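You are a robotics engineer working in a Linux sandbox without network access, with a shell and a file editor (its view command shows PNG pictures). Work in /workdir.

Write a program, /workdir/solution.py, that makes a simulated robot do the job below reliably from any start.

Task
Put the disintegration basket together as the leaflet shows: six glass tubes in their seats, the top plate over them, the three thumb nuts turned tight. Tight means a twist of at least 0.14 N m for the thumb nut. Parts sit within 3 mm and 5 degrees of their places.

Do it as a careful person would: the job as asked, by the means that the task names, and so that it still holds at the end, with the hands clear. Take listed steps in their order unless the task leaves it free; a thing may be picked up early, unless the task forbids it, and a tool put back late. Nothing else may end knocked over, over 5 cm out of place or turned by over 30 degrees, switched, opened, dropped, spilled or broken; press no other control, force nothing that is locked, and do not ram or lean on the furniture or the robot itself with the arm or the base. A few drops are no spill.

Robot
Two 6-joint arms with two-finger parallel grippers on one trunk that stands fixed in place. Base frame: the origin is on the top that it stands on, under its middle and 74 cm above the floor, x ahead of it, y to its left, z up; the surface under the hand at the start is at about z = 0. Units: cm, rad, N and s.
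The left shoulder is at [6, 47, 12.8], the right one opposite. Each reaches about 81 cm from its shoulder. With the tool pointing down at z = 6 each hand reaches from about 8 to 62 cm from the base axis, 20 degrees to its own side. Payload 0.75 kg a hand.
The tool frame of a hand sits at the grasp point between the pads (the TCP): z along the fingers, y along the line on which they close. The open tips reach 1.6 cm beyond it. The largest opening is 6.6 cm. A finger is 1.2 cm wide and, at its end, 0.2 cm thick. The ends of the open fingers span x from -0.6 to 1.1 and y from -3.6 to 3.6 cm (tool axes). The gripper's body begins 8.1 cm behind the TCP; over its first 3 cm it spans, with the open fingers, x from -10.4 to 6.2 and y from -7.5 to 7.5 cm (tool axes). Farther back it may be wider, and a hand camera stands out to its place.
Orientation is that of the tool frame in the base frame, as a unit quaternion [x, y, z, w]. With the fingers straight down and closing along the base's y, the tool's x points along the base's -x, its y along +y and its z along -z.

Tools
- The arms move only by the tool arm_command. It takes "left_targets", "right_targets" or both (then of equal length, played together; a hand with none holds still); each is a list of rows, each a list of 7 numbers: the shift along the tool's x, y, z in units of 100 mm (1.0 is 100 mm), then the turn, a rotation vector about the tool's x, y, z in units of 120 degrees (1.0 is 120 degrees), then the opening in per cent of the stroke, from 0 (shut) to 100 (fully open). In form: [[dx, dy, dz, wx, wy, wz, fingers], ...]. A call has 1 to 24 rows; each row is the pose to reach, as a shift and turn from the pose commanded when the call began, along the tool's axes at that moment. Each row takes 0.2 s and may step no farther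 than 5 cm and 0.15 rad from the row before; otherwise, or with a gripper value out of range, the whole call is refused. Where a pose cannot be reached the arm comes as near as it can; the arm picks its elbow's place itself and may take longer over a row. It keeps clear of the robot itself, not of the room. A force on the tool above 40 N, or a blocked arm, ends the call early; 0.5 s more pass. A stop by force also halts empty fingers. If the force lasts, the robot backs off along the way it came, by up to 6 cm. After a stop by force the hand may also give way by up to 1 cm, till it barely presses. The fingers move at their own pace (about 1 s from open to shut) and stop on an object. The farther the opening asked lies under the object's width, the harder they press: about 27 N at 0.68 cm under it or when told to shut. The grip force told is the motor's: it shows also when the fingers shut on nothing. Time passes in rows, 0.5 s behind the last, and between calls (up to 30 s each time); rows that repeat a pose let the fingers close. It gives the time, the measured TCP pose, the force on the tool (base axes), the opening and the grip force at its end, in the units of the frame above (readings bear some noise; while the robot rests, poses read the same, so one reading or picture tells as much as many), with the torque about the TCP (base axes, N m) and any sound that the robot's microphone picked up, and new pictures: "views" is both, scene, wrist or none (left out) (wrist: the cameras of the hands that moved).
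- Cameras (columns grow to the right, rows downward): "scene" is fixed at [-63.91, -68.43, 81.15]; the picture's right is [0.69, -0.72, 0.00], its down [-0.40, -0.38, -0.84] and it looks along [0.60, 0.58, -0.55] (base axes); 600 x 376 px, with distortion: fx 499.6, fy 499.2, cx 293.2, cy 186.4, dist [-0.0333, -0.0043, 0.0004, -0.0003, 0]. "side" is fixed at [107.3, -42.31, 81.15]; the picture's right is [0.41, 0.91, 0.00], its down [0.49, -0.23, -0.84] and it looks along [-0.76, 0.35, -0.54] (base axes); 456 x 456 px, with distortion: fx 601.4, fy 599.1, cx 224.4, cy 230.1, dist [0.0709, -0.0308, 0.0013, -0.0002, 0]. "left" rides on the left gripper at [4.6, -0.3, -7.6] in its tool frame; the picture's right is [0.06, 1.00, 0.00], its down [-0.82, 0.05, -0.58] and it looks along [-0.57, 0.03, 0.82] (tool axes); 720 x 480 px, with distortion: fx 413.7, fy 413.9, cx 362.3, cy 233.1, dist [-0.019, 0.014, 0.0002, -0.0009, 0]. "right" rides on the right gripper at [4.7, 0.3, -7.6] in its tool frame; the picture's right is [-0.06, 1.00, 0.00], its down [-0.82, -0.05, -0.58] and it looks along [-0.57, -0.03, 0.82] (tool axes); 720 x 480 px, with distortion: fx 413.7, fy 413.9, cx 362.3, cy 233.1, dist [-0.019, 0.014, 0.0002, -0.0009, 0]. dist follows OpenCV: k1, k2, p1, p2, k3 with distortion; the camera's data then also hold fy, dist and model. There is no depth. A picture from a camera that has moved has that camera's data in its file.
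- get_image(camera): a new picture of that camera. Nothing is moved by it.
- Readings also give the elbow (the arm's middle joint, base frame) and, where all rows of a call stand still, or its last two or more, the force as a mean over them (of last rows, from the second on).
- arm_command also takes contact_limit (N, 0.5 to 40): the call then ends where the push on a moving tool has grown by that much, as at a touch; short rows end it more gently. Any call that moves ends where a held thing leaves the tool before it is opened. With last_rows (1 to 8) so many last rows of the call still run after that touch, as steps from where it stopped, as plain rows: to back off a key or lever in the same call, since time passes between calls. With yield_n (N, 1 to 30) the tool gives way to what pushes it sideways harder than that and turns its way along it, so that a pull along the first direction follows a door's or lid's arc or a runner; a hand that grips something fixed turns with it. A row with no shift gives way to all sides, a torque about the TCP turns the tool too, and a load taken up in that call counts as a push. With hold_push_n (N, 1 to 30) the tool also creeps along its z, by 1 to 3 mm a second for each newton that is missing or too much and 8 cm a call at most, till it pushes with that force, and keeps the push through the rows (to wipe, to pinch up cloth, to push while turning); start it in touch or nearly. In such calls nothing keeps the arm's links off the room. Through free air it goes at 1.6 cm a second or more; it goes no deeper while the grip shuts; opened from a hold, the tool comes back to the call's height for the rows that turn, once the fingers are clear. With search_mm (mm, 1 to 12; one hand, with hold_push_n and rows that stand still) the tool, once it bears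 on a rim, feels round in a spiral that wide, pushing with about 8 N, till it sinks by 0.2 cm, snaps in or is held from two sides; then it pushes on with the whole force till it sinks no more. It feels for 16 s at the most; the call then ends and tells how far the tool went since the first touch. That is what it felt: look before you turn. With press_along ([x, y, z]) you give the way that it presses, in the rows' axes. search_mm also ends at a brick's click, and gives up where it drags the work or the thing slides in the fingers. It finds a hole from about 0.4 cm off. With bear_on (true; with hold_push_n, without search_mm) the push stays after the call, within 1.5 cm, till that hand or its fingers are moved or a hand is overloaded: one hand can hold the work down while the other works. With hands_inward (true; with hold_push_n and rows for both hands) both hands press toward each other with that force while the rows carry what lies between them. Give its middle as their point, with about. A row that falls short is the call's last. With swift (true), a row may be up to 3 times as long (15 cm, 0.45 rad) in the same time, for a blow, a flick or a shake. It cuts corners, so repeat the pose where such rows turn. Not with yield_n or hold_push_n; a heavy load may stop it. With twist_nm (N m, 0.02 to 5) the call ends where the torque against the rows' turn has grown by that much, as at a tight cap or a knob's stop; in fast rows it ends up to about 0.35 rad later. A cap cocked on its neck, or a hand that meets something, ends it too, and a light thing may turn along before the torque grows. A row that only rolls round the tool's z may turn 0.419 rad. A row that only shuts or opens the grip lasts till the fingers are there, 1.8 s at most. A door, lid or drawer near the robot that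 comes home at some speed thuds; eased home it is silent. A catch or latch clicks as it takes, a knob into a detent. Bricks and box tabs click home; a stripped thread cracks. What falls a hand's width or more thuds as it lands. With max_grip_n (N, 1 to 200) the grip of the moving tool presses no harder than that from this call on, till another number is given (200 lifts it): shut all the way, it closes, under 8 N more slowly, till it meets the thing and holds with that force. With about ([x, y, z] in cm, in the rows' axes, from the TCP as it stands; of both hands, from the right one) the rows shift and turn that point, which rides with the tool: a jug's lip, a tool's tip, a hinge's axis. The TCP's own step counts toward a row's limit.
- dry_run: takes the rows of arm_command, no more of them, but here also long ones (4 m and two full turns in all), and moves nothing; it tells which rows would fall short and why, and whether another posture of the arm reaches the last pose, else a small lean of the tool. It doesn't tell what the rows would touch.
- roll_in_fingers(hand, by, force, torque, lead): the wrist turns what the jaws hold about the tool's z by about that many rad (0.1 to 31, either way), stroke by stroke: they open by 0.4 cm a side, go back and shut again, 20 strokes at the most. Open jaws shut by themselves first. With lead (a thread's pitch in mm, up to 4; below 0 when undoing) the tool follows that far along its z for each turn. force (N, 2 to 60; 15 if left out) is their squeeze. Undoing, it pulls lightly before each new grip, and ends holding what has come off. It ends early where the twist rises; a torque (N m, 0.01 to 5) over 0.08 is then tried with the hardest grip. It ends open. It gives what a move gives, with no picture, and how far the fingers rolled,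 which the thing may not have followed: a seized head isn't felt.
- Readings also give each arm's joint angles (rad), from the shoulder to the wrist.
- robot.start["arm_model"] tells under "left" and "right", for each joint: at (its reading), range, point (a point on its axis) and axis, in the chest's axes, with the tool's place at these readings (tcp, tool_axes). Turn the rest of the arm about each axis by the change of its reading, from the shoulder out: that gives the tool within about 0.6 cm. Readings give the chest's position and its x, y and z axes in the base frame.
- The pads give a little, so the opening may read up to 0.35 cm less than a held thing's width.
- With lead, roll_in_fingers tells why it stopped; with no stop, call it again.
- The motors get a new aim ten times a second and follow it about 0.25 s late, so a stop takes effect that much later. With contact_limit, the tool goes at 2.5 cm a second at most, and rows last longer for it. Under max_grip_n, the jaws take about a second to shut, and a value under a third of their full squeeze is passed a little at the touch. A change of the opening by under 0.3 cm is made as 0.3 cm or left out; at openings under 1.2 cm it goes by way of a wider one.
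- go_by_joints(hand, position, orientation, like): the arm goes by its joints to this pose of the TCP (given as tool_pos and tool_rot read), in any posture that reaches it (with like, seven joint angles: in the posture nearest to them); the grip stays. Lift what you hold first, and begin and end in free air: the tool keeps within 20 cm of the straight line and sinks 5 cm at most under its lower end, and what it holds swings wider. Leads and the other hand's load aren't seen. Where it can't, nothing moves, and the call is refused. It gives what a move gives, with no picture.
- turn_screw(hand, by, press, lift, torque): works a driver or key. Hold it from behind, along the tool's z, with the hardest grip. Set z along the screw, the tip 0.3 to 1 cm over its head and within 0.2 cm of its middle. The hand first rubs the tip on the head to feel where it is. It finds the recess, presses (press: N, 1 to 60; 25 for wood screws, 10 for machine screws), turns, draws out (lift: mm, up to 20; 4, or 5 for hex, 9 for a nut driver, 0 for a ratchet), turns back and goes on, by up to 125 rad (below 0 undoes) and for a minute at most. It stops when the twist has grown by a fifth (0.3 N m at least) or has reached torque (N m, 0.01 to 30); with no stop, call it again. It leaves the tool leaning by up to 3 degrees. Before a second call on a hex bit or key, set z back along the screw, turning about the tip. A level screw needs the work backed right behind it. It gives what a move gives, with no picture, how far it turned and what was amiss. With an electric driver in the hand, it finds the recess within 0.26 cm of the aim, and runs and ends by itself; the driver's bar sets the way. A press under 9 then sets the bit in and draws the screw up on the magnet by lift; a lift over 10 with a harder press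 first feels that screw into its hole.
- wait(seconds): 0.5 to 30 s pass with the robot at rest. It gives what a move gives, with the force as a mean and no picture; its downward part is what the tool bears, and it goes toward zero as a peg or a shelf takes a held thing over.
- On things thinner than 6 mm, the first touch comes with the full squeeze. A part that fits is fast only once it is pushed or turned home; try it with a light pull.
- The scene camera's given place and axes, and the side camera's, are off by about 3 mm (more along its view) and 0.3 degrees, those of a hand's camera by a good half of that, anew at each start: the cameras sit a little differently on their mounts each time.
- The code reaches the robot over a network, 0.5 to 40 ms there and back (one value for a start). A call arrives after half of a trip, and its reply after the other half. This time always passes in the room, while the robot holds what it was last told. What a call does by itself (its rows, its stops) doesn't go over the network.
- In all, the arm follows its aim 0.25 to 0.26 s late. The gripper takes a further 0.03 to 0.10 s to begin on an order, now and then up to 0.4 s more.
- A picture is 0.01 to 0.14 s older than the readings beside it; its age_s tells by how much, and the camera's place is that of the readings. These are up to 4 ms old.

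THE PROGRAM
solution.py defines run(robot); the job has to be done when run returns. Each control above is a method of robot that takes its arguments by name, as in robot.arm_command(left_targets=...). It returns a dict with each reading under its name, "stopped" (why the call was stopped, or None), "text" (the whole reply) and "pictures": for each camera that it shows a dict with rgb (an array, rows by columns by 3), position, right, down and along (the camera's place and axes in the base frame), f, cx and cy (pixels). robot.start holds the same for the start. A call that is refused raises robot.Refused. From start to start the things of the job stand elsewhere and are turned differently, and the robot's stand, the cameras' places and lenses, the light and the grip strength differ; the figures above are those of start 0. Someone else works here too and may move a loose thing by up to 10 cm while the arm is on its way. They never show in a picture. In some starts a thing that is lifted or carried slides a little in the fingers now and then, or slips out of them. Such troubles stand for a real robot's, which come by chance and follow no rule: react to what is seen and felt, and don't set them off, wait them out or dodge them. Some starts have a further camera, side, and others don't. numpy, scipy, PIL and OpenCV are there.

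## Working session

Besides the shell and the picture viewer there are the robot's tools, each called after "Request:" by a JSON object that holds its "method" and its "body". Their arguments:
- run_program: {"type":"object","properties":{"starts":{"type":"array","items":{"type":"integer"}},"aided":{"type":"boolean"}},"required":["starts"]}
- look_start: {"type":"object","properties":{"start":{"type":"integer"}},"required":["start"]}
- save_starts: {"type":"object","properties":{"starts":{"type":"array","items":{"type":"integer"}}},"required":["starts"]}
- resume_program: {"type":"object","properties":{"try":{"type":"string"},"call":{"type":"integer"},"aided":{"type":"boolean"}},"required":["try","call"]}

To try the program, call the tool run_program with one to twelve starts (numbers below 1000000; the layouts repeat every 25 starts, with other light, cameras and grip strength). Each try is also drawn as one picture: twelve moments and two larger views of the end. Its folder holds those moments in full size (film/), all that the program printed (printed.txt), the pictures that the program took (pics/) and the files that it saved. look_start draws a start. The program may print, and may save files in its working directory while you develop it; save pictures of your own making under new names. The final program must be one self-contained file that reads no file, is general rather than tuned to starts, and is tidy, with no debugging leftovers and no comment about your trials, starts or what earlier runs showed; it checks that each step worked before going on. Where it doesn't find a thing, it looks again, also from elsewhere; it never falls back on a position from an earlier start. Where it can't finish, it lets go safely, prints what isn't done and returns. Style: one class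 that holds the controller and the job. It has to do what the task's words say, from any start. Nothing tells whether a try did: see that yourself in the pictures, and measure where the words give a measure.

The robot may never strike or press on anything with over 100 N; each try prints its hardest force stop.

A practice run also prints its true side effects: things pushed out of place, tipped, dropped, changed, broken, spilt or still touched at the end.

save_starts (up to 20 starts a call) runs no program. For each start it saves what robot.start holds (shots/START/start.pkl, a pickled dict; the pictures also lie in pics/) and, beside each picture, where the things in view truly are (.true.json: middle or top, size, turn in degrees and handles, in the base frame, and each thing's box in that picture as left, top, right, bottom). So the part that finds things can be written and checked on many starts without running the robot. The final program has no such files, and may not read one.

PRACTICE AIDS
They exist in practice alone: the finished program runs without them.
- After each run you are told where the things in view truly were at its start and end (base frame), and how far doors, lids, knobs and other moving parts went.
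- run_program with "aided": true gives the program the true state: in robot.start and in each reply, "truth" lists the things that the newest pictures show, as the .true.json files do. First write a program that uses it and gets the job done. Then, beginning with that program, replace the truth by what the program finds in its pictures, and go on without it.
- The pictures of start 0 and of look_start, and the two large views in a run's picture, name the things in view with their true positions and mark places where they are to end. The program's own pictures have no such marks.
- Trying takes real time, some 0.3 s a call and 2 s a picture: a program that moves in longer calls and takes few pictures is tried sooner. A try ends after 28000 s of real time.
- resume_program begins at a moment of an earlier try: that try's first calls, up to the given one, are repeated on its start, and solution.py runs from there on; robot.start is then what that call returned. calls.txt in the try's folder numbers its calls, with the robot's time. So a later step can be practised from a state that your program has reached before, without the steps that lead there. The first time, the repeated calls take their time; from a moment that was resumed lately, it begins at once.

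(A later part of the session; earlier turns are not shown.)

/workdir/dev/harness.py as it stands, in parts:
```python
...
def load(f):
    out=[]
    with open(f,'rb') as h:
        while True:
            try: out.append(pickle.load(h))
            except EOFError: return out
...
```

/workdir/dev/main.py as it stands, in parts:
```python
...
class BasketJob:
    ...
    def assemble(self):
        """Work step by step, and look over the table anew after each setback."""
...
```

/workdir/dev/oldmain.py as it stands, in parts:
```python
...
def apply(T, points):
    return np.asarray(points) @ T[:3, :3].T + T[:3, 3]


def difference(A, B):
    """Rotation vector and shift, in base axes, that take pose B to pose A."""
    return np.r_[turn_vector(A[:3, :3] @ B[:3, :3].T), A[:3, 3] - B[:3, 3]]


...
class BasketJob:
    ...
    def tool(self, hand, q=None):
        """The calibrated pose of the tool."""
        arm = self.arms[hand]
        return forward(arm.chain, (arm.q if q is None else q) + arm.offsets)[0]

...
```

```bash
cd /workdir; ls runs | tail -15; cat dev/trace_.py | head -80; cat dev/at.py; cat src/p7_handling.py
```

```text
042_start9
043_start12
044_start12
045_start53
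045_start56
045_start57
045_start61
045_start62
045_start65
045_start66
045_start68
045_start69
045_start70
045_start71
045_start73
"""dev wrapper: logs steps, keeps view records and checkpoints"""
from main import *
from harness import *
import main,re,os,time,traceback,sys,glob
np.set_printoptions(precision=2,suppress=True,linewidth=200)
class Stop(BaseException): pass
class Job(BasketJob):
    steps=0
    def log(s,*a):
        with open('trace.txt','a') as f: print(f'[{s.robot.n+s.robot.base} {s.robot.clock:.0f}s]',*a,file=f)
    def look(s,h):
        v=super().look(h); v.n=s.robot.n+s.robot.base
        a=s.arms[h]; m=Record(**{k:x for k,x in vars(v).items() if k!='rgb'}); m.truth=s.robot.truth; m.load=a.load and Record(**vars(a.load))
        m.basket=s.basket and pickle.loads(pickle.dumps(s.basket))
        with open('views.pkl','ab') as f: pickle.dump(m,f)
        return v
    def near(s,name,p):
        T=[t for t in s.robot.truth or [] if name in t['name'] and 'holder' not in t['name']]
        if not T: return ''
        t=min(T,key=lambda t:norm(t['centre']-p)); return f"err {p-t['centre']} t{t['tilt']}"
    def centre(s,kind,T): return apply(T,{'tube':TUBE_L/2,'nut':.6,'plate':2.33,'basket':4.575}[kind]*Z)
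    def relocate(s,part,view,*a,**k):
        b=part.pose
        try: f=super().relocate(part,view,*a,**k)
        except Trouble: s.log('  relocate FAILED',part.kind,b[:3,3]); raise
        s.log('  see',part.kind,part.pose[:3,3],'d',difference(part.pose,b)[2:]*(57,1,1,1),'%.2f/%d'%(f.score,f.count),s.near({'basket':'frame'}.get(part.kind,part.kind),s.centre(part.kind,part.pose))); return f
    def see_load(s,view):
        l=s.arms[view.hand].load; f=super().see_load(view)
        s.log('  held',l.kind,l.held[:3,3],l.held[:3,2],'%.2f'%f.score,s.near(l.kind,s.centre(l.kind,f.pose))); return f
    def survey(s,*a):
        if s.__dict__.pop('skip',0): return
        s.log('survey'); super().survey(*a)
        s.log('  found',len(s.boards),[(p.kind[0],*np.round(s.centre(p.kind,p.pose),1).tolist(),float(round(getattr(p,"merit",p.pose[2,2]),2))) for p in s.parts])
    def move(s,h,goal,step=1.0,**o):
        super().move(h,goal,step,**o)
        if o.get('learn') is False: s.log('  press lag',(s.tool(h)-goal)[:3,3],'F',s.arms[h].force)
    def sink(s,h,goal,point,depth):
        n=s.robot.n; q=s.arms[h].q; r=super().sink(h,goal,point,depth)
        s.log('  SUNK %.2f/%.2f'%(r,depth),'calls',s.robot.n-n,'off',(apply(s.tool(h),point)-apply(goal,point))[:2],'F',s.arms[h].force); return r
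    def grip(s,h,w,**o):
        r=super().grip(h,w,**o); s.log('  grip',h,'%.2f'%w,'->',r,s.tool(h)[:3,3]); return r
    def next_step(s):
        s.steps+=1; pickle.dump(({k:v for k,v in s.__dict__.items() if k!='robot'},{}),open(f'ck_{s.robot.n+s.robot.base}.pkl','wb'))
        b=s.basket; s.log('STEP',s.steps,sorted(b.filled),b.capped,b.nuts,b.tight,'cpu %.0f'%time.process_time())
        if s.until and s.until(s): raise Stop()
        try: super().next_step()
        except (Trouble,ValueError) as t:
            s.log('TROUBLE',t,[f'{f.name}:{f.lineno}' for f in traceback.extract_tb(t.__traceback__) if 'main' in f.filename][1:]); s.troubles+=1
            if s.troubles>s.most: raise Stop()
            raise
for name in ('take','set_down','mate','shift_basket','stand_tube','tighten','recover'):
    if hasattr(BasketJob,name):
        def f(s,*a,_n=name,**k):
            s.log(' '+_n,*[x.kind for x in a if hasattr(x,'kind')],*['z %s o %.1f c %.1f'%(x.pose[:3,2],x.opening,x.cost) for x in a if hasattr(x,'back')]); return getattr(BasketJob,_n)(s,*a,**k)
        setattr(Job,name,f)
def go(robot,until=None,most=3,ck=None,cls=Job,first=None):
    R=Proxy(robot); R.base=0; t0=time.time(); cls.until=staticmethod(until) if until else None; cls.most=most; cls.troubles=0
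    try:
        if ck:
            j,_=restore(cls,R,ck); j.__dict__.setdefault('surveys',1); j.__dict__.setdefault('doubtful',[]); j.troubles=0; R.base=int(re.findall(r'ck_(\d+)',ck)[0])
            if first: first(j); raise Stop()
            j.skip=True
        else: j=cls(R)
        j.assemble()
    except Stop: pass
    b=j.basket
    print('END',b and (len(b.filled),b.capped,b.nuts,b.tight),'troubles',j.troubles,'calls',R.n,'sim %.0f real %.0f cpu %.0f'%(R.clock,time.time()-t0,time.process_time()))
def _tr(s,stud):
    p=stud_pose(s.basket,stud)[:3,3]
    T=[t for t in s.robot.truth or [] if t['name']=='thumb nut']; F=[t for t in s.robot.truth or [] if 'frame' in t['name'] or t['name']=='basket top plate']
    t=min(T,key=lambda t:norm(t['centre']-p)) if T else None
    return (t and (t['centre'],t['yaw'],t['tilt'])),[(f['centre'],f['yaw']) for f in F[:1]]
def _centre(s,h,stud,*a,**k):
    r=BasketJob.see_nut(s,h,stud,*a,**k); s.log('  nut height %.2f'%r,'yaw %.0f'%np.degrees(heading(s.basket.pose[:3,0])),_tr(s,stud)); return r
def _stroke(s,h,an,tw):
    n=s.robot.n; r=BasketJob.stroke(s,h,an,tw)
    if r!='easy':
        x=[x for x in s.robot.recent if 'twist_nm' in x[0]][-1][1]
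        s.log('  stroke',r,'ask %.3f angle %.1f'%(tw,an),'twist %.3f'%x[h+'_ft_torque'][2],'open',x[h+'_opening'],(x['stopped'] or '')[:70])
    return r
import pickle,glob,re,numpy as np
from harness import *
import main
from main import *
np.set_printoptions(precision=2,suppress=True,linewidth=200)
_L={}
def log(run):
    if run not in _L: _L[run]=[x for x in load(f'/workdir/runs/{run}/log.pkl') if 'refused' not in x[2]]
    return _L[run]
def job_at(run,n,base=0):
    cks=sorted(int(re.findall(r'ck_(\d+)',f)[0]) for f in glob.glob(f'/workdir/runs/{run}/ck_*.pkl'))
    c=max(k for k in cks if k<=n)
    j,_=restore(BasketJob,None,f'/workdir/runs/{run}/ck_{c}.pkl')
    L=log(run)
    for k in range(n-base,0,-1):
        if 'left_tool_pos' in L[k][2]: j.note(L[k][2]); break
    V=[v for v in load(f'/workdir/runs/{run}/views.pkl') if v.n<=n]
    if V and V[-1].n>=c:
        j.basket.__dict__.update(V[-1].basket.__dict__)
    for a in j.arms.values(): a.fingers=a.opening
    return j
def worst(j,hand,q,skin,solids):
    arm=j.arms[hand]; T,_,J=forward(arm.chain,q+arm.offsets)
    P=np.vstack([apply(T,skin[:,:3]),np.linspace(J[2],J[4],8)]); need=np.r_[skin[:,3],np.full(8,5.)]
    D=np.array([distances(P,[s])-need for s in solids]); k,i=np.unravel_index(D.argmin(),D.shape)
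    return D.min(),k,len(solids),(skin[i,:3] if i<len(skin) else 'forearm'),P[i]

    # ------------------------------------------------------------------------------ handling

    def ranked(self, hand, options, least=0.0, skip=None):
        """The options (tool pose, way back from it, opening, cost) for which the hand has reach and room, the best first."""
        solids, found = self.obstacles(hand, skip), []
        for option in options:
            postures = [self.solve(hand, shifted(option.pose, share * option.back)) for share in (0, 0.5, 1)]
            if any(q is None for q in postures):
                continue
            room = self.room(hand, postures, hand_points(option.opening), solids)
            if room >= least:
                cost = option.cost + self.effort(hand, postures[0]) - 5 * min(room, 0.5)
                cost += self.random.normal(0, 0.15 * min(self.setbacks, 4))
                found.append(Record(**{**vars(option), 'hand': hand, 'q': postures[0], 'hover': postures[2], 'cost': cost}))
        return sorted(found, key=lambda option: option.cost)

    def best(self, options, suits=bool):
        """The first of the ranked options that suits and that the hand can get to."""
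        for option in options[:6]:
            if suits(option) and self.route(option.hand, option.hover) is not None:
                return option
        raise Trouble('there is no room for the hand')

    def allowances(self):
        """The least spare room to ask of a grip, in the order of trial; after setbacks it may fall a little short."""
        return (0, -0.25, -0.55)[:1 + self.setbacks]

    def grips_from_above(self, hand, top, depth, openings, across=PAD_X):
        """The ranked grips on a standing thing: upright ones where there is room, or else slanting ones."""
        for least, pitches in itertools.product(self.allowances(), ((0,), (0.25, -0.25), (0.5, -0.5))):
            options = [grip for pitch in pitches for grip in upright_grips(top, depth, ALL_ROUND, openings, across, pitch)]
            if grips := self.ranked(hand, options, least):
                break
        return grips

    def reach_for(self, part, grip):
        """Bring the open fingers round a part, guided by the camera; gives the last picture on the way."""
        hand, planned, relative = grip.hand, grip.pose, inv(part.pose) @ grip.pose
        self.travel(hand, grip.hover, grip.opening)
        for _ in range(3):
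            view, before = self.look(hand), grip.pose
            self.relocate(part, view)
            grip.pose = part.pose @ relative
            if norm((grip.pose - planned)[:2, 3]) > 0.3 and not self.ranked(hand, [grip], -0.15):
                raise Trouble('there is no room for the hand')
            self.settle(hand, shifted(grip.pose, 0.8 * grip.back), 0.12, height=0.3)
            if norm(difference(grip.pose, before)[3:]) < 0.6:
                break
        self.move(hand, near := shifted(grip.pose, 0.2 * grip.back), 0.7)
        if norm(difference(near, self.tool(hand))[3:]) > 0.75:
            raise Trouble(f'the fingers do not get round the {part.kind}')
        self.settle(hand, grip.pose, 0.08, (0, 0, TIP), 0.1)
        return view

    def take(self, part, grip):
        """Grip a part and lift it clear."""
        hand, arm = grip.hand, self.arms[grip.hand]
        view = self.reach_for(part, grip)
        slack = np.maximum(SLACK[part.kind], (0, 0, 0, 0, 0, 0.3))
        part.pose = fit_model([view, self.look(hand)], part.pose, model_of(part), (6, 4, 3, 2, 2), slack).pose
        if abs(self.grip(hand, 0) - getattr(grip, 'width', GRIPPED[part.kind])) > 0.3:
            raise Trouble(f'the fingers missed the {part.kind}')
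        arm.load, part.width, part.held = part, arm.opening, inv(self.tool(hand)) @ part.pose
        part.up = getattr(grip, 'up', Z)
        self.move(hand, shifted(self.tool(hand), 3 * Z), 0.5)
        self.see_load(self.look(hand))

    def let_go(self, hand, wider=0.8, back=4.0):
        """Open the fingers a little and draw them straight back."""
        arm = self.arms[hand]
        if arm.load:
            arm.load.pose, arm.load = self.tool(hand) @ arm.load.held, None
        self.grip(hand, arm.opening + wider)
        self.move(hand, self.tool(hand) @ pose(None, -back * Z), 0.8)

    def free_spots(self, hand, margin):
        """Bare spots of the table within easy reach, the nearest to the hand first."""
        spots = grid_points(TABLE_AREA, 2.5).reshape(-1, 3).astype(float)
        spots = spots[(spots[:, 0] > -2) & (spots[:, 0] < 34) & (np.abs(spots[:, 1]) < 42)]
        radii = norm((spots - self.shoulder(hand))[:, :2], axis=1)
        solids = self.things() + [cylinder(self.basket.pose, DISC_R + 4, 0, 9)]
        free = np.min([distances(spots + z * Z, solids) for z in (0.4, 3)], axis=0)
        worth = np.minimum(free, margin + 3) - 0.08 * norm((spots - self.tool(hand)[:3, 3])[:, :2], axis=1)
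        worth -= 0.3 * np.maximum(27 - radii, 0)
        return [spots[k] for k in np.argsort(-worth) if free[k] > margin and 20 < radii[k] < 46]

    def set_down(self, hand):
        """Put the part in the hand down on a free spot, with the side up that it was gripped for."""
        load = self.arms[hand].load

        def tool_pose(spot, yaw):
            R = self.tool(hand)[:3, :3]
            R = align(R @ load.held[:3, :3] @ load.up, Z) @ R
            R = turn((yaw - heading(R[:, 1])) * Z) @ R
            points = apply(pose(R) @ load.held, PART_SKIN[load.kind])
            return pose(R, spot - (*points.mean(0)[:2], points[:, 2].min()))

        def choice(spot, yaw, cost):
            """A part that is left lying is best taken again if it lies across the arm."""
            T = tool_pose(spot, yaw)
            cost += 3 * abs((T @ load.held)[:3, 2] @ polar(self.outward(hand, spot)))
            return Record(pose=T, back=3 * Z, opening=load.width + 1, cost=cost, spot=spot, yaw=yaw)

        def handy(option):
            """Whether the part will stand there, or else can be given its next quarter turn."""
            part = Record(kind=load.kind, pose=option.pose @ load.held)
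            return standing or self.ranked(hand, righting_grips(part, True), 0.03)

        standing = (abs(load.up[2]) if load.kind == 'tube' else load.up[2]) > 0.9
        spots = self.free_spots(hand, 3.0 if load.kind == 'nut' or load.kind == 'tube' and standing else DISC_R + 1.5)
        for suits, first in itertools.product((handy, bool), range(0, min(len(spots), 72), 12)):
            options = [choice(spot, yaw, 0.03 * k) for k, spot in enumerate(spots[first:first + 12]) for yaw in ALL_ROUND]
            with suppress(Trouble):
                option = self.best(self.ranked(hand, options, -0.1), suits)
                break
        else:
            raise Trouble('there is no free spot on the table')
        self.travel(hand, option.hover)
        with suppress(Trouble):
            self.see_load(self.look(hand))
        goal = tool_pose(option.spot, option.yaw)
        self.settle(hand, shifted(goal, 0.8 * Z), 0.3, height=0.2)
        self.move(hand, shifted(goal, -0.15 * Z), 0.2, learn=False)
        self.let_go(hand, 1.0)
        load.pose = self.stood_up(load.pose)

    def turn_upright(self, hand, part):
        """Give a part a quarter turn toward upright; where there is no room for that, lay it down in a better place."""
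        for righting, least in [(True, 0)] + [(False, least) for least in self.allowances()]:
            with suppress(Trouble):
                grip = self.best(self.ranked(hand, righting_grips(part, righting), least))
                break
        else:
            raise Trouble(f'there is no room to grip a {part.kind}')
        self.take(part, grip)
        self.set_down(hand)

    def mate(self, hand, places, clear, entry, rest):
        """Lower the part in the hand into its place on the basket; gives the place that was chosen.

        Over a place, the part moves freely at the height clear, meets the basket at entry, and comes to rest at rest.
        """
        load, basket = self.arms[hand].load, self.basket

        def goal(place, height, off=0.0):
            return shifted(basket.pose @ place.offset, height * Z + off) @ inv(load.held)

        def measure():
            view = self.look(hand)
            self.see_load(view)
            self.relocate(basket, view)

        def seen_in_place():
            measure()
            miss = difference(self.tool(hand) @ load.held, goal(place, rest) @ load.held)
            return norm(miss[:2]) < 0.12 and norm(miss[3:5]) + max(miss[5], -0.1) < 0.8 * (entry - rest)

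        def rise_to(height):
            self.move(hand, shifted(self.tool(hand), (goal(place, height) - self.tool(hand))[2, 3] * Z))

        def comes_down():
            """Whether the part gets from over the basket to just over its place without meeting anything."""
            for height in np.arange(clear - 2.6, entry + 1.5, -2.0):
                self.move(hand, goal(place, height), learn=False)
                if (self.tool(hand) - goal(place, height))[2, 3] > 0.6:
                    return False
            return True

        options = [Record(**vars(place), pose=goal(place, 0), back=(clear + 1.5) * Z, opening=load.width + 0.7) for place in places]
        place = self.best(self.ranked(hand, options, -0.2))
        self.travel(hand, place.hover)
        for _ in range(3):
            measure()
            self.settle(hand, goal(place, clear), 0.12, load.held[:3, 3], 0.2)
            if comes_down():
                break
            rise_to(clear + 1)
        else:
            raise Trouble(f'something is in the way of the {load.kind}')
        for attempt in range(5):
            self.settle(hand, goal(place, entry + 0.5), 0.2, load.held[:3, 3])
            measure()
            off = polar(2.4 * attempt, 0.1 * (attempt > 1))
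            sunk = self.sink(hand, goal(place, entry, off), load.held[:3, 3], entry - rest)
            if sunk > max(0.25, entry - rest - 0.35) and (load.kind == 'plate' or seen_in_place()):
                self.let_go(hand, 0.7, 5.5)
                return place
            rise_to(entry + 0.5)
        rise_to(clear + 1)
        raise Trouble(f'the {load.kind} does not go into its place')

    def basket_grip(self, goals):
        """A grip with which the basket can be moved to one of these poses, the first that there is room for, and that pose.

        It is held by the plate's stem if that is on, or else by a post.
        """
        basket = self.basket
        if basket.capped:
            grips = upright_grips(shifted(basket.pose, (SHOULDER + STEM_TOP) * Z), 2.2, ALL_ROUND, [2.8], 0.1)
        else:
            grips = [grip for a in POST_ANGLES for depth in ([0.75] if basket.filled else [3.5]) for grip in upright_grips(
                basket.pose @ flat_pose(*polar(a, POST_RING, POST_TOP), a), depth, np.pi / 2 + np.radians([0, 25, 155, 180, 205, 335]), [2.4])]
        grips = sorted((grip for hand in HANDS for grip in self.ranked(hand, grips)), key=lambda grip: grip.cost)
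        for goal, grip in itertools.product(goals, grips):
            path = self.line(grip.hand, goal @ inv(basket.pose) @ grip.pose, start=grip.q)
            if (path and abs(path[-1][5]) < 2.8 and self.room(grip.hand, path, hand_points(2.8), self.obstacles(grip.hand, basket)) > 0.3
                    and self.route(grip.hand, grip.hover) is not None):
                return grip, goal
        raise Trouble('there is no room to move the basket')

    def shift_basket(self, goals):
        """Move the basket to one of these poses on the table; only the bare frame is lifted for that."""
        basket = self.basket
        for hand in HANDS:
            self.park(hand)
        grip, goal = self.basket_grip(goals)
        hand, motion, lift = grip.hand, goal @ inv(basket.pose), 0.5 * Z * (not basket.filled)
        self.reach_for(basket, grip)
        if self.grip(hand, 0) < 0.2:
            raise Trouble('the fingers missed the basket')
        held = inv(self.tool(hand)) @ basket.pose
        end = motion @ self.tool(hand)
        try:
            self.move(hand, shifted(self.tool(hand), lift), 0.3)
            self.move(hand, shifted(end, lift), 0.7)
            self.move(hand, end, 0.2, learn=False)
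        finally:
            T = self.tool(hand) @ held
            basket.pose = flat_pose(*T[:2, 3], basket.pose[2, 3], heading(T[:3, 0]))
        self.let_go(hand, 1.2, 5.0)
        self.park(hand)
        self.find_basket()
```

```bash
cd /workdir; cat src/p8_job.py; cat dev/harness.py | head -70; cat runs/045_start53/printed.txt | tail -3
```

```text
    # ----------------------------------------------------------------------------- the steps

    def reach_excess(self, spot):
        """How far the spot lies outside the zone in which both arms work with ease."""
        return max(13.5 - spot[0], *(norm((spot - self.shoulder(hand))[:2]) - 50 for hand in HANDS))

    def centre_basket(self):
        """Bring the basket to where both arms reach all of it."""
        basket = self.basket
        here, solids, goals = basket.pose[:3, 3], self.things(basket), []
        spots = [np.array([x, y, here[2]]) for x in np.arange(15, 25) for y in np.arange(-4, 4.1, 0.5)]
        for spot in sorted(spots, key=lambda p: max(self.reach_excess(p), 0) + 0.1 * norm(p - here) + 0.15 * abs(p[0] - 18)):
            way = [shifted(basket.pose, share * (spot - here)) for share in np.linspace(0, 1, 9)]
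            rooms = [distances(apply(T, PART_SKIN['basket']), solids).min() for T in way]
            if rooms[-1] > 1.2 and min(rooms) >= min(rooms[0] - 0.1, 0.6):
                goals.append(way[-1])
        self.shift_basket(goals[:8])

    def insert_tube(self, tube, grip):
        """Take a standing tube to a free seat."""
        hand, basket = grip.hand, self.basket
        self.park(other_hand(hand))
        self.take(tube, grip)
        closing = heading(tube.held[1, :3])
        places = [Record(seat=k, offset=flat_pose(*polar(a, SEAT_RING, SEAT_FLOOR), a - closing + half + aside),
                         cost=-0.3 * norm((seat_pose(basket, k)[:3, 3] - self.shoulder(hand))[:2]))
                  for k, a in enumerate(SEAT_ANGLES) if k not in basket.filled
                  for half in (0, np.pi) for aside in (0, 0.1, -0.1, 0.2, -0.2)]
        place = self.mate(hand, places, 9.4, FRAME_TOP - SEAT_FLOOR, 0)
        self.forget(tube)
        basket.filled.add(place.seat)
        view = self.look(hand)
        self.relocate(basket, view)
        seen = {seat: tube_in_seat(view, basket, seat) for seat in basket.filled}
        if not seen[place.seat] or False in seen.values():
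            raise Trouble('a tube does not stand in its seat')

    def stand_tube(self, tube):
        """Look closely at a lying tube and stand it on the table."""
        middle = apply(tube.pose, TUBE_L / 2 * Z)
        hand = self.nearer_hand(middle)
        self.park(other_hand(hand))
        side = np.sign(self.shoulder(hand)[1])
        views = [view for swing, pitch in ((0, 0.1), (0.6, -0.45)) if (view := self.observe(hand, middle, 20, swing * side, pitch))]
        if views:
            way = polar(heading(tube.pose[:3, 2]))
            level = axis_pose(self.surface(middle) + TUBE_R * Z - TUBE_L / 2 * way, way)
            fit = max((fit_lying_tube(views, T) for T in (tube.pose, level)), key=lambda fit: fit.score)
            if fit.score < 0.5:
                raise Trouble('the tube is not where it was')
            tube.pose = fit.pose
        self.turn_upright(hand, tube)
        if abs(tube.pose[2, 2]) > 0.9:
            tube.pose = pose(None, self.surface(apply(tube.pose, TUBE_L / 2 * Z)))

    def standing_grips(self, tube):
        return self.grips_from_above(self.nearer_hand(tube.pose[:3, 3]), tube.pose @ pose(None, TUBE_L * Z), 1.5, (3.9, 3.3))

    def next_tube(self):
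        tubes = self.loose('tube')
        lying = [tube for tube in tubes if tube.pose[2, 2] < 0.9]
        on_frame = [tube for tube in lying if distances(tube_axis(tube.pose), part_solids(self.basket)).min() < TUBE_R + 0.3]
        standing = [(grip, tube) for tube in tubes if tube.pose[2, 2] >= 0.9 for grip in self.standing_grips(tube)[:1]]
        if on_frame:
            self.stand_tube(on_frame[0])
        elif self.reach_excess(self.basket.pose[:3, 3]) > 1.5:
            self.centre_basket()
        elif standing:
            grip, tube = min(standing, key=lambda pair: pair[0].cost)
            self.insert_tube(tube, grip)
        elif lying:
            self.stand_tube(lying[self.random.integers(len(lying))])
        else:
            raise Trouble('a tube was not found')

    def put_plate_on(self):
        if not self.loose('plate'):
            raise Trouble('the top plate was not found')
        plate = self.loose('plate')[0]
        hand = self.nearer_hand(plate.pose[:3, 3])
        self.park(other_hand(hand))
        grips = self.grips_from_above(hand, plate.pose @ pose(None, STEM_TOP * Z), 2.2, [3.2])
        self.take(plate, self.best(grips))
        self.mate(hand, [Record(offset=flat_pose(0, 0, SHOULDER, a), cost=0) for a in POST_ANGLES - np.pi / 2], 2.3, POST_TOP - SHOULDER, 0)
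        self.forget(plate)
        self.basket.capped = True
        self.relocate(self.basket, self.look(hand))

    def next_nut(self):
        """Look closely at a nut; put it on a stud if it is upright, or else give it a quarter turn."""
        if not self.loose('nut'):
            if not self.doubtful:
                raise Trouble('a nut was not found')
            self.parts.append(self.doubtful.pop(0))
        nut = max(self.loose('nut'), key=lambda nut: nut.merit)
        spot = self.surface(apply(nut.pose, 0.8 * Z))
        hand = self.nearer_hand(spot)
        self.park(other_hand(hand))
        side, views, fit = -np.sign(self.shoulder(hand)[1]), [], None
        for swing, pitch in ((0, 0), (1.3, 0), (-0.6, -0.4)):
            if view := self.observe(hand, spot + 0.6 * Z, 16, swing * side, pitch, 0.35):
                views.append(view)
                fit = fit_nut(views, spot, nut.expected)
                if fit and fit.pose[2, 2] > 0.9 and fit.score > 0.88:
                    break
        if fit is None:
            self.blanks.append(spot)
            return self.forget(nut)
        sunk = spot[2] - apply(fit.pose, PART_SKIN['nut'])[:, 2].min()
        nut.pose, nut.merit = shifted(fit.pose, max(sunk, 0) * Z), 9
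        if nut.pose[2, 2] > 0.9:
            return self.put_nut_on(hand, nut)
        self.turn_upright(hand, nut)
        nut.expected = nut.pose[:3, 2]

    def put_nut_on(self, hand, nut):
        basket = self.basket
        grips = self.grips_from_above(hand, nut.pose @ pose(None, NUT_H * Z), 0.9, (3.4, 2.8), 0.2)
        self.take(nut, self.best(grips))
        facing = heading(-nut.held[0, :3])
        place = self.mate(hand, [
            Record(stud=k, offset=flat_pose(*polar(a, POST_RING, TUBE_TOP), a + np.pi + aside - facing), cost=abs(aside))
            for k, a in enumerate(POST_ANGLES) if k not in basket.nuts for aside in (0, 0.5, -0.5)], 1.7, POST_TOP - TUBE_TOP, 0.45)
        self.forget(nut)
        basket.nuts.add(place.stud)
        view = self.look(hand)
        self.relocate(basket, view)
        if not nut_on_stud(view, basket, place.stud):
            raise Trouble('a nut does not sit on its stud')

    def fork_plan(self, stud, place):
        """The roomiest way to work on this nut with the basket standing at place, or None.

        One hand turns the nut. The basket would spin along, so the other hand makes a fork round a second stud.
        """
        basket, plans = Record(pose=place), []
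        nut = stud_pose(basket, stud)[:3, 3]
        solids = [TABLE] + self.things(self.basket)
        for hand in HANDS:
            helper, arm = other_hand(hand), self.arms[hand]
            rolls = [self.solve(hand, over_nut(basket, stud, roll)) for roll in np.linspace(-SWING, SWING, 5)]
            above = self.solve(hand, shifted(over_nut(basket, stud), 3.5 * Z))
            if any(q is None for q in rolls + [above]) or abs(rolls[0][5] - rolls[-1][5]) > np.pi:
                continue
            waiting = arm_solids(arm.chain, rolls[-1] + arm.offsets, NUT_OPENING)
            for second, tilt, aside in itertools.product({0, 1, 2} - {stud}, (1.12, 1.0), np.linspace(-0.36, 0.36, 7)):
                post = stud_pose(basket, second)[:3, 3]
                way = heading(nut - post) + aside
                fork = pose(downward(way, -tilt), post + polar(way, 0.4, 0.95)) @ pose(None, (-PAD_X, 0, -1.15))
                path = [self.solve(helper, fork @ pose(None, -back * Z)) for back in (0, 2.2, 4.4)]
                if any(q is None for q in path) or (room := self.room(helper, path, hand_points(3.4), solids + waiting)) < 0.3:
                    continue
                forking = arm_solids(self.arms[helper].chain, path[0] + self.arms[helper].offsets, 2.2)
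                room = min(room, self.room(hand, rolls, hand_points(NUT_OPENING), solids + forking), 10 * min(q[4] - 0.35 for q in path))
                plans.append(Record(hand=hand, above=above, place=place, second=second, fork=fork, path=path, room=room,
                                    merit=min(room, 2.0) - abs(aside)))
        return max((plan for plan in plans if plan.room > 0), key=lambda plan: plan.merit, default=None)

    def see_nut(self, hand, stud):
        """Measure the nut under the fingers, and the basket's turn about it; gives the nut's height over the plate."""
        fit = fit_nut_on_basket(self.look(hand), self.basket, stud)
        if fit.merit < 1.68:
            raise Trouble('a nut is not seen on its stud')
        self.basket.pose = fit.basket
        return (fit.pose - stud_pose(self.basket, stud))[2, 3]

    def turn_for_fork(self, stud):
        """Turn the basket to the middle of a range in which both hands have room for this nut."""
        basket, yaws = self.basket, np.radians(np.arange(-180, 180, 10))
        plans = [self.fork_plan(stud, basket.pose @ flat_pose(0, 0, 0, yaw)) for yaw in yaws]
        if not any(plans) or self.reach_excess(basket.pose[:3, 3]) > 2.5:
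            return self.centre_basket()
        merits = np.array([plan.merit if plan else -2 for plan in plans])
        merits = 2 * merits + np.roll(merits, 1) + np.roll(merits, -1) - 0.6 * np.abs(yaws)
        self.shift_basket([plans[k].place for k in np.argsort(-merits) if plans[k]])

    def see_stud(self, helper, stud):
        """Where the helping hand's own camera finds a stud from beside the plate, or None."""
        basket, view = self.basket, self.look(helper)
        way, span = polar(heading(view.tool[:3, 2])), np.arange(-1.2, 1.21, 0.08)
        shifts = np.array(list(itertools.product(span[::2], span, span[2:-2]))) @ (way, np.cross(Z, way), Z)
        fit = locate(view, [basket.pose], lambda eye: flank_edges(eye, basket), shifts, (0.02, 0.02, 0.05, 0.5, 0.5, 0.5))
        return stud_pose(fit, stud)[:3, 3] if fit.score > 0.72 else None

    def make_fork(self, stud, plan):
        """Put the helping fingers round the second stud, higher if they push the basket along; gives their pose."""
        basket, helper, fork = self.basket, other_hand(plan.hand), plan.fork
        planned = stud_pose(Record(pose=plan.place), plan.second)[:3, 3]
        for _ in range(3):
            before = stud_pose(basket, plan.second)
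            for back in (2.8, 0, 0):
                if (seen := self.see_stud(helper, plan.second)) is not None:
                    fork = shifted(plan.fork, seen - planned)
                self.settle(helper, fork @ pose(None, -back * Z), 0.2, (0, 0, TIP))
            self.see_nut(plan.hand, stud)
            pushed = (stud_pose(basket, plan.second) - before)[:3, 3]
            if norm(pushed) < 0.45:
                self.grip(helper, 2 * (NUT_R if plan.second in basket.nuts else STUD_R) + 0.25)
                return fork
            fork = shifted(fork, pushed + 0.25 * Z)
        raise Trouble('the helping fingers do not get round the stud')

    def tighten(self, stud):
        """Screw a nut down and twist it tight, while the other hand keeps the basket from spinning."""
        basket = self.basket
        for room in (1.3, 0.8, 0.3):
            plan = self.fork_plan(stud, basket.pose)
            if plan and plan.room > room:
                break
            self.turn_for_fork(stud)
        else:
            raise Trouble('there is no room for both hands')
        hand, helper = plan.hand, other_hand(plan.hand)
        self.park(helper)
        self.travel(hand, plan.above, NUT_OPENING)
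        for lift in (1.8, 0):
            self.see_nut(hand, stud)
            self.settle(hand, shifted(over_nut(basket, stud), lift * Z), 0.12, (0, 0, TIP), 0.12)
        self.travel(helper, plan.path[-1], 3.4)
        self.screw(hand, stud, plan.second, self.make_fork(stud, plan))
        basket.tight.add(stud)
        for arm in (helper, hand):
            self.let_go(arm, 1.0, 4.5)
            self.park(arm)
        self.find_basket()

    def stroke(self, hand, angle, twist):
        """Grip the nut, turn it and let it go; gives 'stopped' if the twist grew by so much, or else 'slipped', 'hard' or 'easy'."""
        arm = self.arms[hand]
        try:
            self.roll(hand, angle, 0, 0.27, 2, twist_nm=twist)
            felt = 'slipped' if abs(arm.opening - GRIPPED['nut']) > 0.25 else 'hard' if arm.twist > 0.125 else 'easy'
            unwound = min(1.2 * arm.twist, 0.25) * (felt == 'hard')
            if unwound:
                self.roll(hand, -unwound, 0)
        except Trouble as stop:
            self.grip(hand, NUT_OPENING)
            if 'torque' not in str(stop) and 'left the tool' not in str(stop):
                raise
            return 'stopped' if 'torque' in str(stop) else 'slipped'
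        self.roll(hand, unwound - angle, NUT_OPENING)
        return felt

    def screw(self, hand, stud, second, fork):
        """Turn the nut until it is down and has stopped the hand by its twist, twice if the fingers keep their hold.

        The fingers draw the basket along, so they keep their place till the nut has to be in the middle of the pads.
        The last strokes are short, and lie where the fork's push on the nut goes squarely into a pad.
        """
        basket, arm = self.basket, self.arms[hand]
        height, hard, stops = self.see_nut(hand, stud), 0, 0
        first, way = Record(pose=basket.pose), polar(heading(fork[:3, 2]))
        square = wrap(POST_ANGLES[stud] - POST_ANGLES[second]) / 4
        for _ in range(30):
            drift = (stud_pose(basket, second) - stud_pose(first, second))[:3, 3]
            if stops == 2 or hard > 10 or abs(drift @ way) > 2.5 or abs(np.cross(drift, way)[2]) > 1.3:
                break
            self.steady(other_hand(hand), shifted(fork, drift @ way * way))
            firm = hard or height < 0.16
            start = over_nut(first, stud, min(square + 0.65, SWING) if firm else SWING)
            nut = apply(inv(start), stud_pose(basket, stud)[:3, 3])[:2]
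            on_pads = np.clip(nut, (0.15 if hard else -0.25, -0.25), (0.4, 0.25))
            self.settle(hand, start @ flat_pose(*(nut - on_pads), 0), 0.12, (0, 0, TIP), 0.12)
            self.send(hand, [self.resting_aim(hand, arm.q)])
            for _ in range(3):
                felt = self.stroke(hand, 0.9 if firm else 2 * SWING, np.clip(0.23 - 0.015 * hard, 0.17, 0.2))
                if felt != 'easy':
                    break
            if stops and felt == 'slipped':
                break
            height = self.see_nut(hand, stud)
            hard, stops = hard + (felt != 'easy'), stops + (felt == 'stopped' and height < 0.25)
        if not stops:
            raise Trouble('a nut does not come tight')

    def next_step(self):
        basket = self.basket
        if len(basket.filled) < 6:
            self.next_tube()
        elif not basket.capped:
            self.put_plate_on()
        elif basket.nuts - basket.tight:
            self.tighten(min(basket.nuts - basket.tight))
        elif len(basket.nuts) < 3:
            self.next_nut()

    def recover(self):
        """Put down what the hands hold, and take them out of the way."""
        for hand, arm in self.arms.items():
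            if arm.load and abs(arm.opening - arm.load.width) < 0.25:
                with suppress(Trouble):
                    self.move(hand, shifted(self.tool(hand), 1.5 * Z))
                with suppress(Trouble):
                    self.set_down(hand)
            if arm.load and abs(arm.opening - arm.load.width) < 0.25:
                height = apply(self.tool(hand) @ arm.load.held, PART_SKIN[arm.load.kind])[:, 2].min()
                with suppress(Trouble):
                    self.move(hand, shifted(self.tool(hand), -height * Z), 0.5, contact_limit=10)
            with suppress(Trouble):
                if arm.load or self.room(hand, [arm.q], self.skin(hand), self.obstacles(hand)) < 0.5:
                    self.let_go(hand)
        for hand in HANDS:
            with suppress(Trouble):
                self.park(hand)

    def left_to_do(self):
        """How many of each kind of step are still open."""
        basket = self.basket or Record(filled=(), capped=False, nuts=(), tight=())
        return {'tubes to seat': 6 - len(basket.filled), 'top plate to put on': 1 - basket.capped,
                'nuts to put on': 3 - len(basket.nuts), 'nuts to tighten': 3 - len(basket.tight)}

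    def assemble(self):
        """Work step by step, and look over the table anew after each setback."""
        fewest, surveyed = sum(self.left_to_do().values()), False
        for _ in range(80):
            try:
                if self.basket is None:
                    self.calibrate()
                if not surveyed:
                    self.survey()
                    surveyed = True
                self.next_step()
            except (Trouble, ValueError) as trouble:
                print('Looking again:', trouble)
                self.setbacks, surveyed = self.setbacks + 1, False
                self.recover()
            if (still := sum(self.left_to_do().values())) < fewest:
                fewest, self.setbacks = still, 0
            if (surveyed and not still) or self.setbacks > 9:
                break
        undone = [f'{count} {what}' for what, count in self.left_to_do().items() if count]
        print('Not done: ' + ', '.join(undone) if undone else 'The basket is put together.')


def run(robot):
    BasketJob(robot).assemble()
import pickle, time, os
import numpy as np
class Proxy:
    """logs every call; pictures are not kept (they lie in pics/)"""
    def __init__(s,robot,name='log.pkl'):
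        s.r=robot; s.start=robot.start; s.Refused=robot.Refused; s.n=0; s.f=open(name,'wb'); s.truth=robot.start.get('truth'); s.t0=time.time(); s.clock=0; s.recent=[]
        s.put(('start',{},s.slim(robot.start)))
    def slim(s,r):
        r=dict(r)
        if 'pictures' in r: r['pictures']={c:{k:v for k,v in p.items() if k!='rgb'} for c,p in r['pictures'].items()}
        return r
    def put(s,x): pickle.dump(x,s.f); s.f.flush()
    def __getattr__(s,name):
        def call(**k):
            try: r=getattr(s.r,name)(**k)
            except s.Refused as e:
                s.put((name,k,dict(refused=str(e)))); raise
            s.recent=s.recent[-5:]+[(k,s.slim(r))]; s.n+=1; s.put((name,k,s.slim(r))); s.clock=r.get('clock',s.clock)
            if r.get('truth'): s.truth=r['truth']
            return r
        return call
def load(f):
    out=[]
    with open(f,'rb') as h:
        while True:
            try: out.append(pickle.load(h))
            except EOFError: return out
def slimview(v):
    import copy
    v=copy.copy(v)
    for a in ('layers','free','slopes'):
        if hasattr(v,a): delattr(v,a)
    return v
def save(j,R,tag,**extra):
    d={k:v for k,v in j.__dict__.items() if k!='robot'}
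    pickle.dump((d,extra),open(f'ck_{tag}.pkl','wb')); print('checkpoint',tag,'call',R.n)
def restore(cls,R,path):
    j=cls.__new__(cls); d,extra=pickle.load(open(path,'rb')); j.__dict__.update(d); j.robot=R
    for a in j.arms.values(): a.__dict__.setdefault('barred',[])
    return j,extra
def overlay(v,T,model,im=None):
    import main,cv2
    im=v.rgb[:,:,::-1].copy() if im is None else im
    M,E,px,n=main.visible_edges(main.prepared(v),T,model)
    if len(E):
        off,ok=main.search_edges(v,px,n,E[:,9],3)
        for p,g in zip(px,ok&(abs(off)<1+.5*(abs(E[:,9])>1))): im[int(round(p[1])),int(round(p[0]))]=(0,255,0) if g else (0,0,255)
    return im
def pack(v):
    import cv2
    v=slimview(v); v.png=cv2.imencode('.png',v.rgb)[1]; del v.rgb; return v
def unpack(v):
    import cv2
    if not hasattr(v,'rgb'): v.rgb=cv2.imdecode(v.png,1)
    return v
def true_pose(t):
    """pose of a part from its truth record (axis direction unknown for tilted ones)"""
    import main
    c=np.array(t['centre']); h={'basket tube':3.9,'thumb nut':.6,'basket top plate':2.35,'basket frame':4.6}[t['name']]
    R=main.turn(np.radians(t['yaw'])*main.Z)
    return main.pose(R,c-h*main.Z)
def true_foot(L):
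    import main
    t=[t for t in L if 'leaf' in t['name']][0]; y=np.radians(t['yaw']+90); c=np.array(t['centre'])*(1,1,0)
    return main.flat_pose(*(c-9.65*main.polar(y)),y)
DATA={s:f'/workdir/runs/017_start{s}' for s in (0,6,15,17)}; DATA.update({s:f'/workdir/runs/018_start{s}' for s in (1,4,10,14,21,22,23,24)})
def views(s,tags=('cal','survey')):
    V=pickle.load(open(DATA[s]+'/views.pkl','rb'))
    return [unpack(v) for v in V if (v.tag if isinstance(v.tag,str) else v.tag[0]) in tags]
def shift(s):
The basket is put together.
END (6, True, {0, 1, 2}, {0, 1, 2}) troubles 0 calls 985 sim 1305 real 2483 cpu 54
```

```bash
cd /workdir; ls runs/045_start53 | grep -v ck_; ls runs/045_start53/pics | head -12; ls runs/045_start53/pics | wc -l; head -8 runs/045_start53/calls.txt | cut -c1-220; python3 - <<'E'
import sys; sys.path.insert(0,'dev')
from harness import load
L=load('runs/045_start53/log.pkl')
for k,x in enumerate(L[:12]): print(k,x[0],{c:list(p) for c,p in x[2].get('pictures',{}).items()} , x[2].get('text','')[-150:].replace('\n',' | '))
E
```

```text
calls.txt
film
film.png
log.pkl
pics
printed.txt
solution.py
trace.txt
views.pkl
000_left.json
000_left.png
000_right.json
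000_right.png
000_scene.json
000_scene.png
000_side.json
000_side.png
007_left.json
007_left.png
010_left.json
010_left.png
402
1 2.6 s arm_command
2 3.3 s go_by_joints
3 5.5 s arm_command
4 6.2 s go_by_joints
5 9.3 s arm_command
6 9.3 s get_image
7 11.1 s arm_command
8 11.1 s get_image
0 start {'scene': ['position', 'right', 'down', 'along', 'f', 'cx', 'cy', 'fy', 'dist', 'model', 'age_s'], 'right': ['position', 'right', 'down', 'along', 'f', 'cx', 'cy', 'fy', 'dist', 'model', 'age_s'], 'left': ['position', 'right', 'down', 'along', 'f', 'cx', 'cy', 'fy', 'dist', 'model', 'age_s'], 'side': ['position', 'right', 'down', 'along', 'f', 'cx', 'cy', 'fy', 'dist', 'model', 'age_s']} 21, 0.873] | right_elbow: [11.79, -40.0, 41.98] | chest position: [0.02, 0.0, 12.8] | chest axes: [[1.0, -0.0002, 0.0], [0.0002, 1.0, 0.0], [0.0, 0.0, 1.0]]
1 arm_command {}  allow a turn about the tool's z of: [2.967, -2.967] | chest position: [0.02, 0.0, 12.8] | chest axes: [[1.0, 0.0, 0.0], [0.0, 1.0, 0.0], [0.0, 0.0, 1.0]]
2 go_by_joints {} 02, 1.721, 0.873] | right_elbow: [11.79, -40.0, 41.98] | chest position: [0.02, 0.0, 12.8] | chest axes: [[1.0, 0.0, 0.0], [0.0, 1.0, 0.0], [0.0, 0.0, 1.0]]
3 arm_command {}  allow a turn about the tool's z of: [2.967, -2.967] | chest position: [0.02, 0.0, 12.8] | chest axes: [[1.0, 0.0, 0.0], [0.0, 1.0, 0.0], [0.0, 0.0, 1.0]]
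4 go_by_joints {} .0, 1.751, -0.002] | right_elbow: [-1.6, -54.0, 41.58] | chest position: [0.02, 0.0, 12.8] | chest axes: [[1.0, 0.0, 0.0], [0.0, 1.0, 0.0], [0.0, 0.0, 1.0]]
5 arm_command {}  allow a turn about the tool's z of: [2.967, -2.967] | chest position: [0.02, 0.0, 12.8] | chest axes: [[1.0, 0.0, 0.0], [0.0, 1.0, 0.0], [0.0, 0.0, 1.0]]
6 get_image {'left': ['position', 'right', 'down', 'along', 'f', 'cx', 'cy', 'fy', 'dist', 'model', 'age_s']} taken
7 arm_command {}  allow a turn about the tool's z of: [2.967, -2.967] | chest position: [0.02, 0.0, 12.8] | chest axes: [[1.0, 0.0, 0.0], [0.0, 1.0, 0.0], [0.0, 0.0, 1.0]]
8 get_image {'left': ['position', 'right', 'down', 'along', 'f', 'cx', 'cy', 'fy', 'dist', 'model', 'age_s']} taken
9 arm_command {}  allow a turn about the tool's z of: [4.363, -1.745] | chest position: [0.02, 0.0, 12.8] | chest axes: [[1.0, 0.0, 0.0], [0.0, 1.0, 0.0], [0.0, 0.0, 1.0]]
10 get_image {'left': ['position', 'right', 'down', 'along', 'f', 'cx', 'cy', 'fy', 'dist', 'model', 'age_s']} taken
11 arm_command {} s allow a turn about the tool's z of: [3.84, -2.269] | chest position: [0.02, 0.0, 12.8] | chest axes: [[1.0, 0.0, 0.0], [0.0, 1.0, 0.0], [0.0, 0.0, 1.0]]
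```

```bash
cd /workdir; mkdir -p /tmp/rp; cat bak/src_ctx12b/p*.py > /tmp/rp/oldmain.py; cat > dev/replay.py <<'E'
import sys,glob,re,pickle,numpy as np
sys.path.insert(0,'/tmp/rp'); sys.path.insert(0,'/workdir/dev')
from harness import load
from PIL import Image
import oldmain as m
from oldmain import *
run=sys.argv[1]
L=load(f'/workdir/runs/{run}/log.pkl')
P=sorted(glob.glob(f'/workdir/runs/{run}/pics/*.png'),key=lambda f:int(re.findall(r'(\d+)_[a-z]+\.png',f)[0]))
P=[p for p in P if '/000_' not in p]
class Refused(Exception): pass
class Fake:
    Refused=Refused
    def __init__(s):
        s.k=0; s.p=0; s.start=L[0][2]
        for c,p in s.start['pictures'].items(): p['rgb']=np.array(Image.open(f'/workdir/runs/{run}/pics/000_{c}.png').convert('RGB'))
    def __getattr__(s,name):
        def call(**k):
            s.k+=1; n,a,r=L[s.k]
            if n!=name: print('DIVERGED',s.k); raise SystemExit
            if 'refused' in r: raise Refused(r['refused'])
            r=dict(r)
            if r.get('pictures'):
                r['pictures']={c:dict(p,rgb=np.array(Image.open(P[s.p]).convert('RGB'))) for c,p in r['pictures'].items()}; s.p+=1
            return r
        return call
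A,B=[],[]
class J(BasketJob):
    def settle(s,hand,goal,within=0.05,point=(0,0,0),height=0.15,tries=7):
        super().settle(hand,goal,within,point,height,tries)
        A.append((round(norm(apply(goal,point)-apply(s.tool(hand),point)),2),sys._getframe(1).f_code.co_name,s.robot.k))
    def move(s,hand,goal,step=1.0,**o):
        super().move(hand,goal,step,**o)
        if sys._getframe(1).f_code.co_name=='reach_for': B.append((round(norm(difference(goal,s.tool(hand))[3:]),2),s.robot.k))
try: J(Fake()).assemble()
finally:
    print(run,len(A),[(float(a),b,c) for a,b,c in sorted(A)[-4:]],len(B),[(float(a),c) for a,c in sorted(B)[-4:]])
E
time (for s in 53 56 57 61 62 65 66 68 69 70 71 73; do echo 045_start$s; done | OMP_NUM_THREADS=1 OPENBLAS_NUM_THREADS=1 timeout 560 xargs -P2 -n1 python3 dev/replay.py 2>&1 | grep -v "^Looking")
```

```text
045_start53 0 [] 0 []
045_start56 0 [] 0 []
Traceback (most recent call last):
Traceback (most recent call last):
  File "/workdir/dev/replay.py", line 35, in <module>
    try: J(Fake()).assemble()
         ^^^^^^^^^^^^^^^^^^
AttributeError: 'J' object has no attribute 'assemble'
  File "/workdir/dev/replay.py", line 35, in <module>
    try: J(Fake()).assemble()
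         ^^^^^^^^^^^^^^^^^^
AttributeError: 'J' object has no attribute 'assemble'
045_start57 0 [] 0 []
Traceback (most recent call last):
  File "/workdir/dev/replay.py", line 35, in <module>
    try: J(Fake()).assemble()
         ^^^^^^^^^^^^^^^^^^
AttributeError: 'J' object has no attribute 'assemble'
045_start61 0 [] 0 []
Traceback (most recent call last):
  File "/workdir/dev/replay.py", line 35, in <module>
    try: J(Fake()).assemble()
         ^^^^^^^^^^^^^^^^^^
AttributeError: 'J' object has no attribute 'assemble'
045_start62 0 [] 0 []
Traceback (most recent call last):
  File "/workdir/dev/replay.py", line 35, in <module>
    try: J(Fake()).assemble()
         ^^^^^^^^^^^^^^^^^^
AttributeError: 'J' object has no attribute 'assemble'
045_start65 0 [] 0 []
Traceback (most recent call last):
  File "/workdir/dev/replay.py", line 35, in <module>
    try: J(Fake()).assemble()
         ^^^^^^^^^^^^^^^^^^
AttributeError: 'J' object has no attribute 'assemble'
045_start66 0 [] 0 []
Traceback (most recent call last):
  File "/workdir/dev/replay.py", line 35, in <module>
    try: J(Fake()).assemble()
         ^^^^^^^^^^^^^^^^^^
AttributeError: 'J' object has no attribute 'assemble'
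045_start68 0 [] 0 []
Traceback (most recent call last):
  File "/workdir/dev/replay.py", line 35, in <module>
    try: J(Fake()).assemble()
         ^^^^^^^^^^^^^^^^^^
AttributeError: 'J' object has no attribute 'assemble'
045_start69 0 [] 0 []
Traceback (most recent call last):
  File "/workdir/dev/replay.py", line 35, in <module>
    try: J(Fake()).assemble()
         ^^^^^^^^^^^^^^^^^^
AttributeError: 'J' object has no attribute 'assemble'
045_start70 0 [] 0 []
Traceback (most recent call last):
  File "/workdir/dev/replay.py", line 35, in <module>
    try: J(Fake()).assemble()
         ^^^^^^^^^^^^^^^^^^
AttributeError: 'J' object has no attribute 'assemble'
045_start71 0 [] 0 []
Traceback (most recent call last):
  File "/workdir/dev/replay.py", line 35, in <module>
    try: J(Fake()).assemble()
         ^^^^^^^^^^^^^^^^^^
AttributeError: 'J' object has no attribute 'assemble'
045_start73 0 [] 0 []
Traceback (most recent call last):
  File "/workdir/dev/replay.py", line 35, in <module>
    try: J(Fake()).assemble()
         ^^^^^^^^^^^^^^^^^^
AttributeError: 'J' object has no attribute 'assemble'
real	0m3.455s
user	0m5.917s
sys	0m0.541s
```

```bash
cd /workdir; cat dev/build.sh; ls -la bak/src_ctx12b; grep -n "^class\|def assemble\|^def run" /tmp/rp/oldmain.py; cat dev/e31.py | head -20
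```

```text
#!/bin/bash
cd /workdir; cat src/p*.py > dev/main.py; python3 -c "import ast;ast.parse(open('dev/main.py').read())"
total 140
drwxr-xr-x  2 agent agent  4096 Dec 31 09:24 .
drwxr-xr-x 12 agent agent  4096 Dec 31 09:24 ..
-rw-r--r--  1 agent agent  7339 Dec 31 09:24 p1_geometry.py
-rw-r--r--  1 agent agent  5872 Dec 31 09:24 p2_space.py
-rw-r--r--  1 agent agent 20719 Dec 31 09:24 p3_vision.py
-rw-r--r--  1 agent agent 15505 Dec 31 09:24 p4_finding.py
-rw-r--r--  1 agent agent  3285 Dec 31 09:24 p4z_grips.py
-rw-r--r--  1 agent agent 19207 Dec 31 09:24 p5_control.py
-rw-r--r--  1 agent agent 12807 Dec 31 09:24 p6_seeing.py
-rw-r--r--  1 agent agent 12329 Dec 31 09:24 p7_handling.py
-rw-r--r--  1 agent agent 18448 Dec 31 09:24 p8_job.py
1071:class Trouble(Exception):
1075:class BasketJob:
2208:    def assemble(self):
2231:def run(robot):
from trace_ import *
def run(robot): go(robot,most=7)
```

```bash
cd /workdir; ls dev/oldmain.py; mv /tmp/rp/oldmain.py /tmp/rp/main045.py; sed -i 's/oldmain/main045/g' dev/replay.py
time (for s in 53 56 57 61 62 65 66 68 69 70 71 73; do echo 045_start$s; done | OMP_NUM_THREADS=1 OPENBLAS_NUM_THREADS=1 timeout 560 xargs -P2 -n1 python3 dev/replay.py 2>&1 | grep -v "^Looking" | tail -50)
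```

```text
dev/oldmain.py
The basket is put together.
045_start53 97 [(0.22, 'make_fork', 840), (0.23, 'reach_for', 561), (0.23, 'reach_for', 751), (0.24, 'reach_for', 743)] 13 [(0.2, 138), (0.21, 744), (0.22, 105), (0.26, 380)]
The basket is put together.
045_start56 112 [(0.3, 'reach_for', 296), (0.3, 'reach_for', 521), (0.34, 'make_fork', 1137), (0.64, 'screw', 684)] 18 [(0.23, 475), (0.24, 195), (0.31, 514), (0.33, 1060)]
The basket is put together.
045_start57 99 [(0.25, 'make_fork', 697), (0.26, 'reach_for', 853), (0.28, 'make_fork', 902), (0.3, 'make_fork', 894)] 14 [(0.18, 109), (0.18, 659), (0.19, 461), (0.32, 854)]
The basket is put together.
045_start62 102 [(0.22, 'reach_for', 172), (0.23, 'mate', 126), (0.24, 'make_fork', 916), (0.24, 'reach_for', 269)] 16 [(0.16, 273), (0.18, 248), (0.21, 362), (0.22, 173)]
The basket is put together.
045_start61 113 [(0.18, 'reach_for', 906), (0.21, 'make_fork', 940), (0.21, 'mate', 220), (0.29, 'make_fork', 451)] 16 [(0.15, 80), (0.17, 263), (0.21, 382), (0.25, 411)]
The basket is put together.
045_start65 111 [(0.22, 'reach_for', 189), (0.23, 'mate', 510), (0.24, 'mate', 370), (0.25, 'reach_for', 181)] 18 [(0.26, 109), (0.27, 284), (0.29, 182), (0.31, 498)]
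The basket is put together.
045_start66 135 [(0.23, 'reach_for', 194), (0.24, 'make_fork', 1222), (0.26, 'make_fork', 1368), (0.87, 'reach_for', 935)] 19 [(0.16, 399), (0.2, 105), (0.21, 227), (1.72, 936)]
The basket is put together.
045_start68 101 [(0.2, 'mate', 455), (0.2, 'reach_for', 706), (0.21, 'mate', 145), (0.21, 'mate', 335)] 14 [(0.2, 376), (0.27, 910), (0.29, 357), (0.3, 196)]
The basket is put together.
045_start69 103 [(0.23, 'reach_for', 250), (0.24, 'reach_for', 219), (0.26, 'reach_for', 283), (0.44, 'make_fork', 679)] 14 [(0.15, 220), (0.2, 81), (0.2, 846), (0.23, 284)]
The basket is put together.
045_start70 117 [(0.21, 'mate', 417), (0.21, 'reach_for', 345), (0.22, 'reach_for', 318), (0.23, 'make_fork', 473)] 17 [(0.18, 802), (0.22, 81), (0.27, 250), (0.34, 373)]
The basket is put together.
045_start71 114 [(0.22, 'mate', 212), (0.22, 'mate', 289), (0.22, 'reach_for', 382), (0.23, 'make_fork', 753)] 17 [(0.18, 716), (0.19, 255), (0.19, 906), (0.22, 365)]
The basket is put together.
045_start73 104 [(0.3, 'reach_for', 220), (0.31, 'reach_for', 187), (0.32, 'reach_for', 388), (0.46, 'make_fork', 718)] 16 [(0.26, 180), (0.27, 327), (0.27, 886), (0.29, 634)]
real	6m1.577s
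user	11m23.157s
sys	0m9.756s
```

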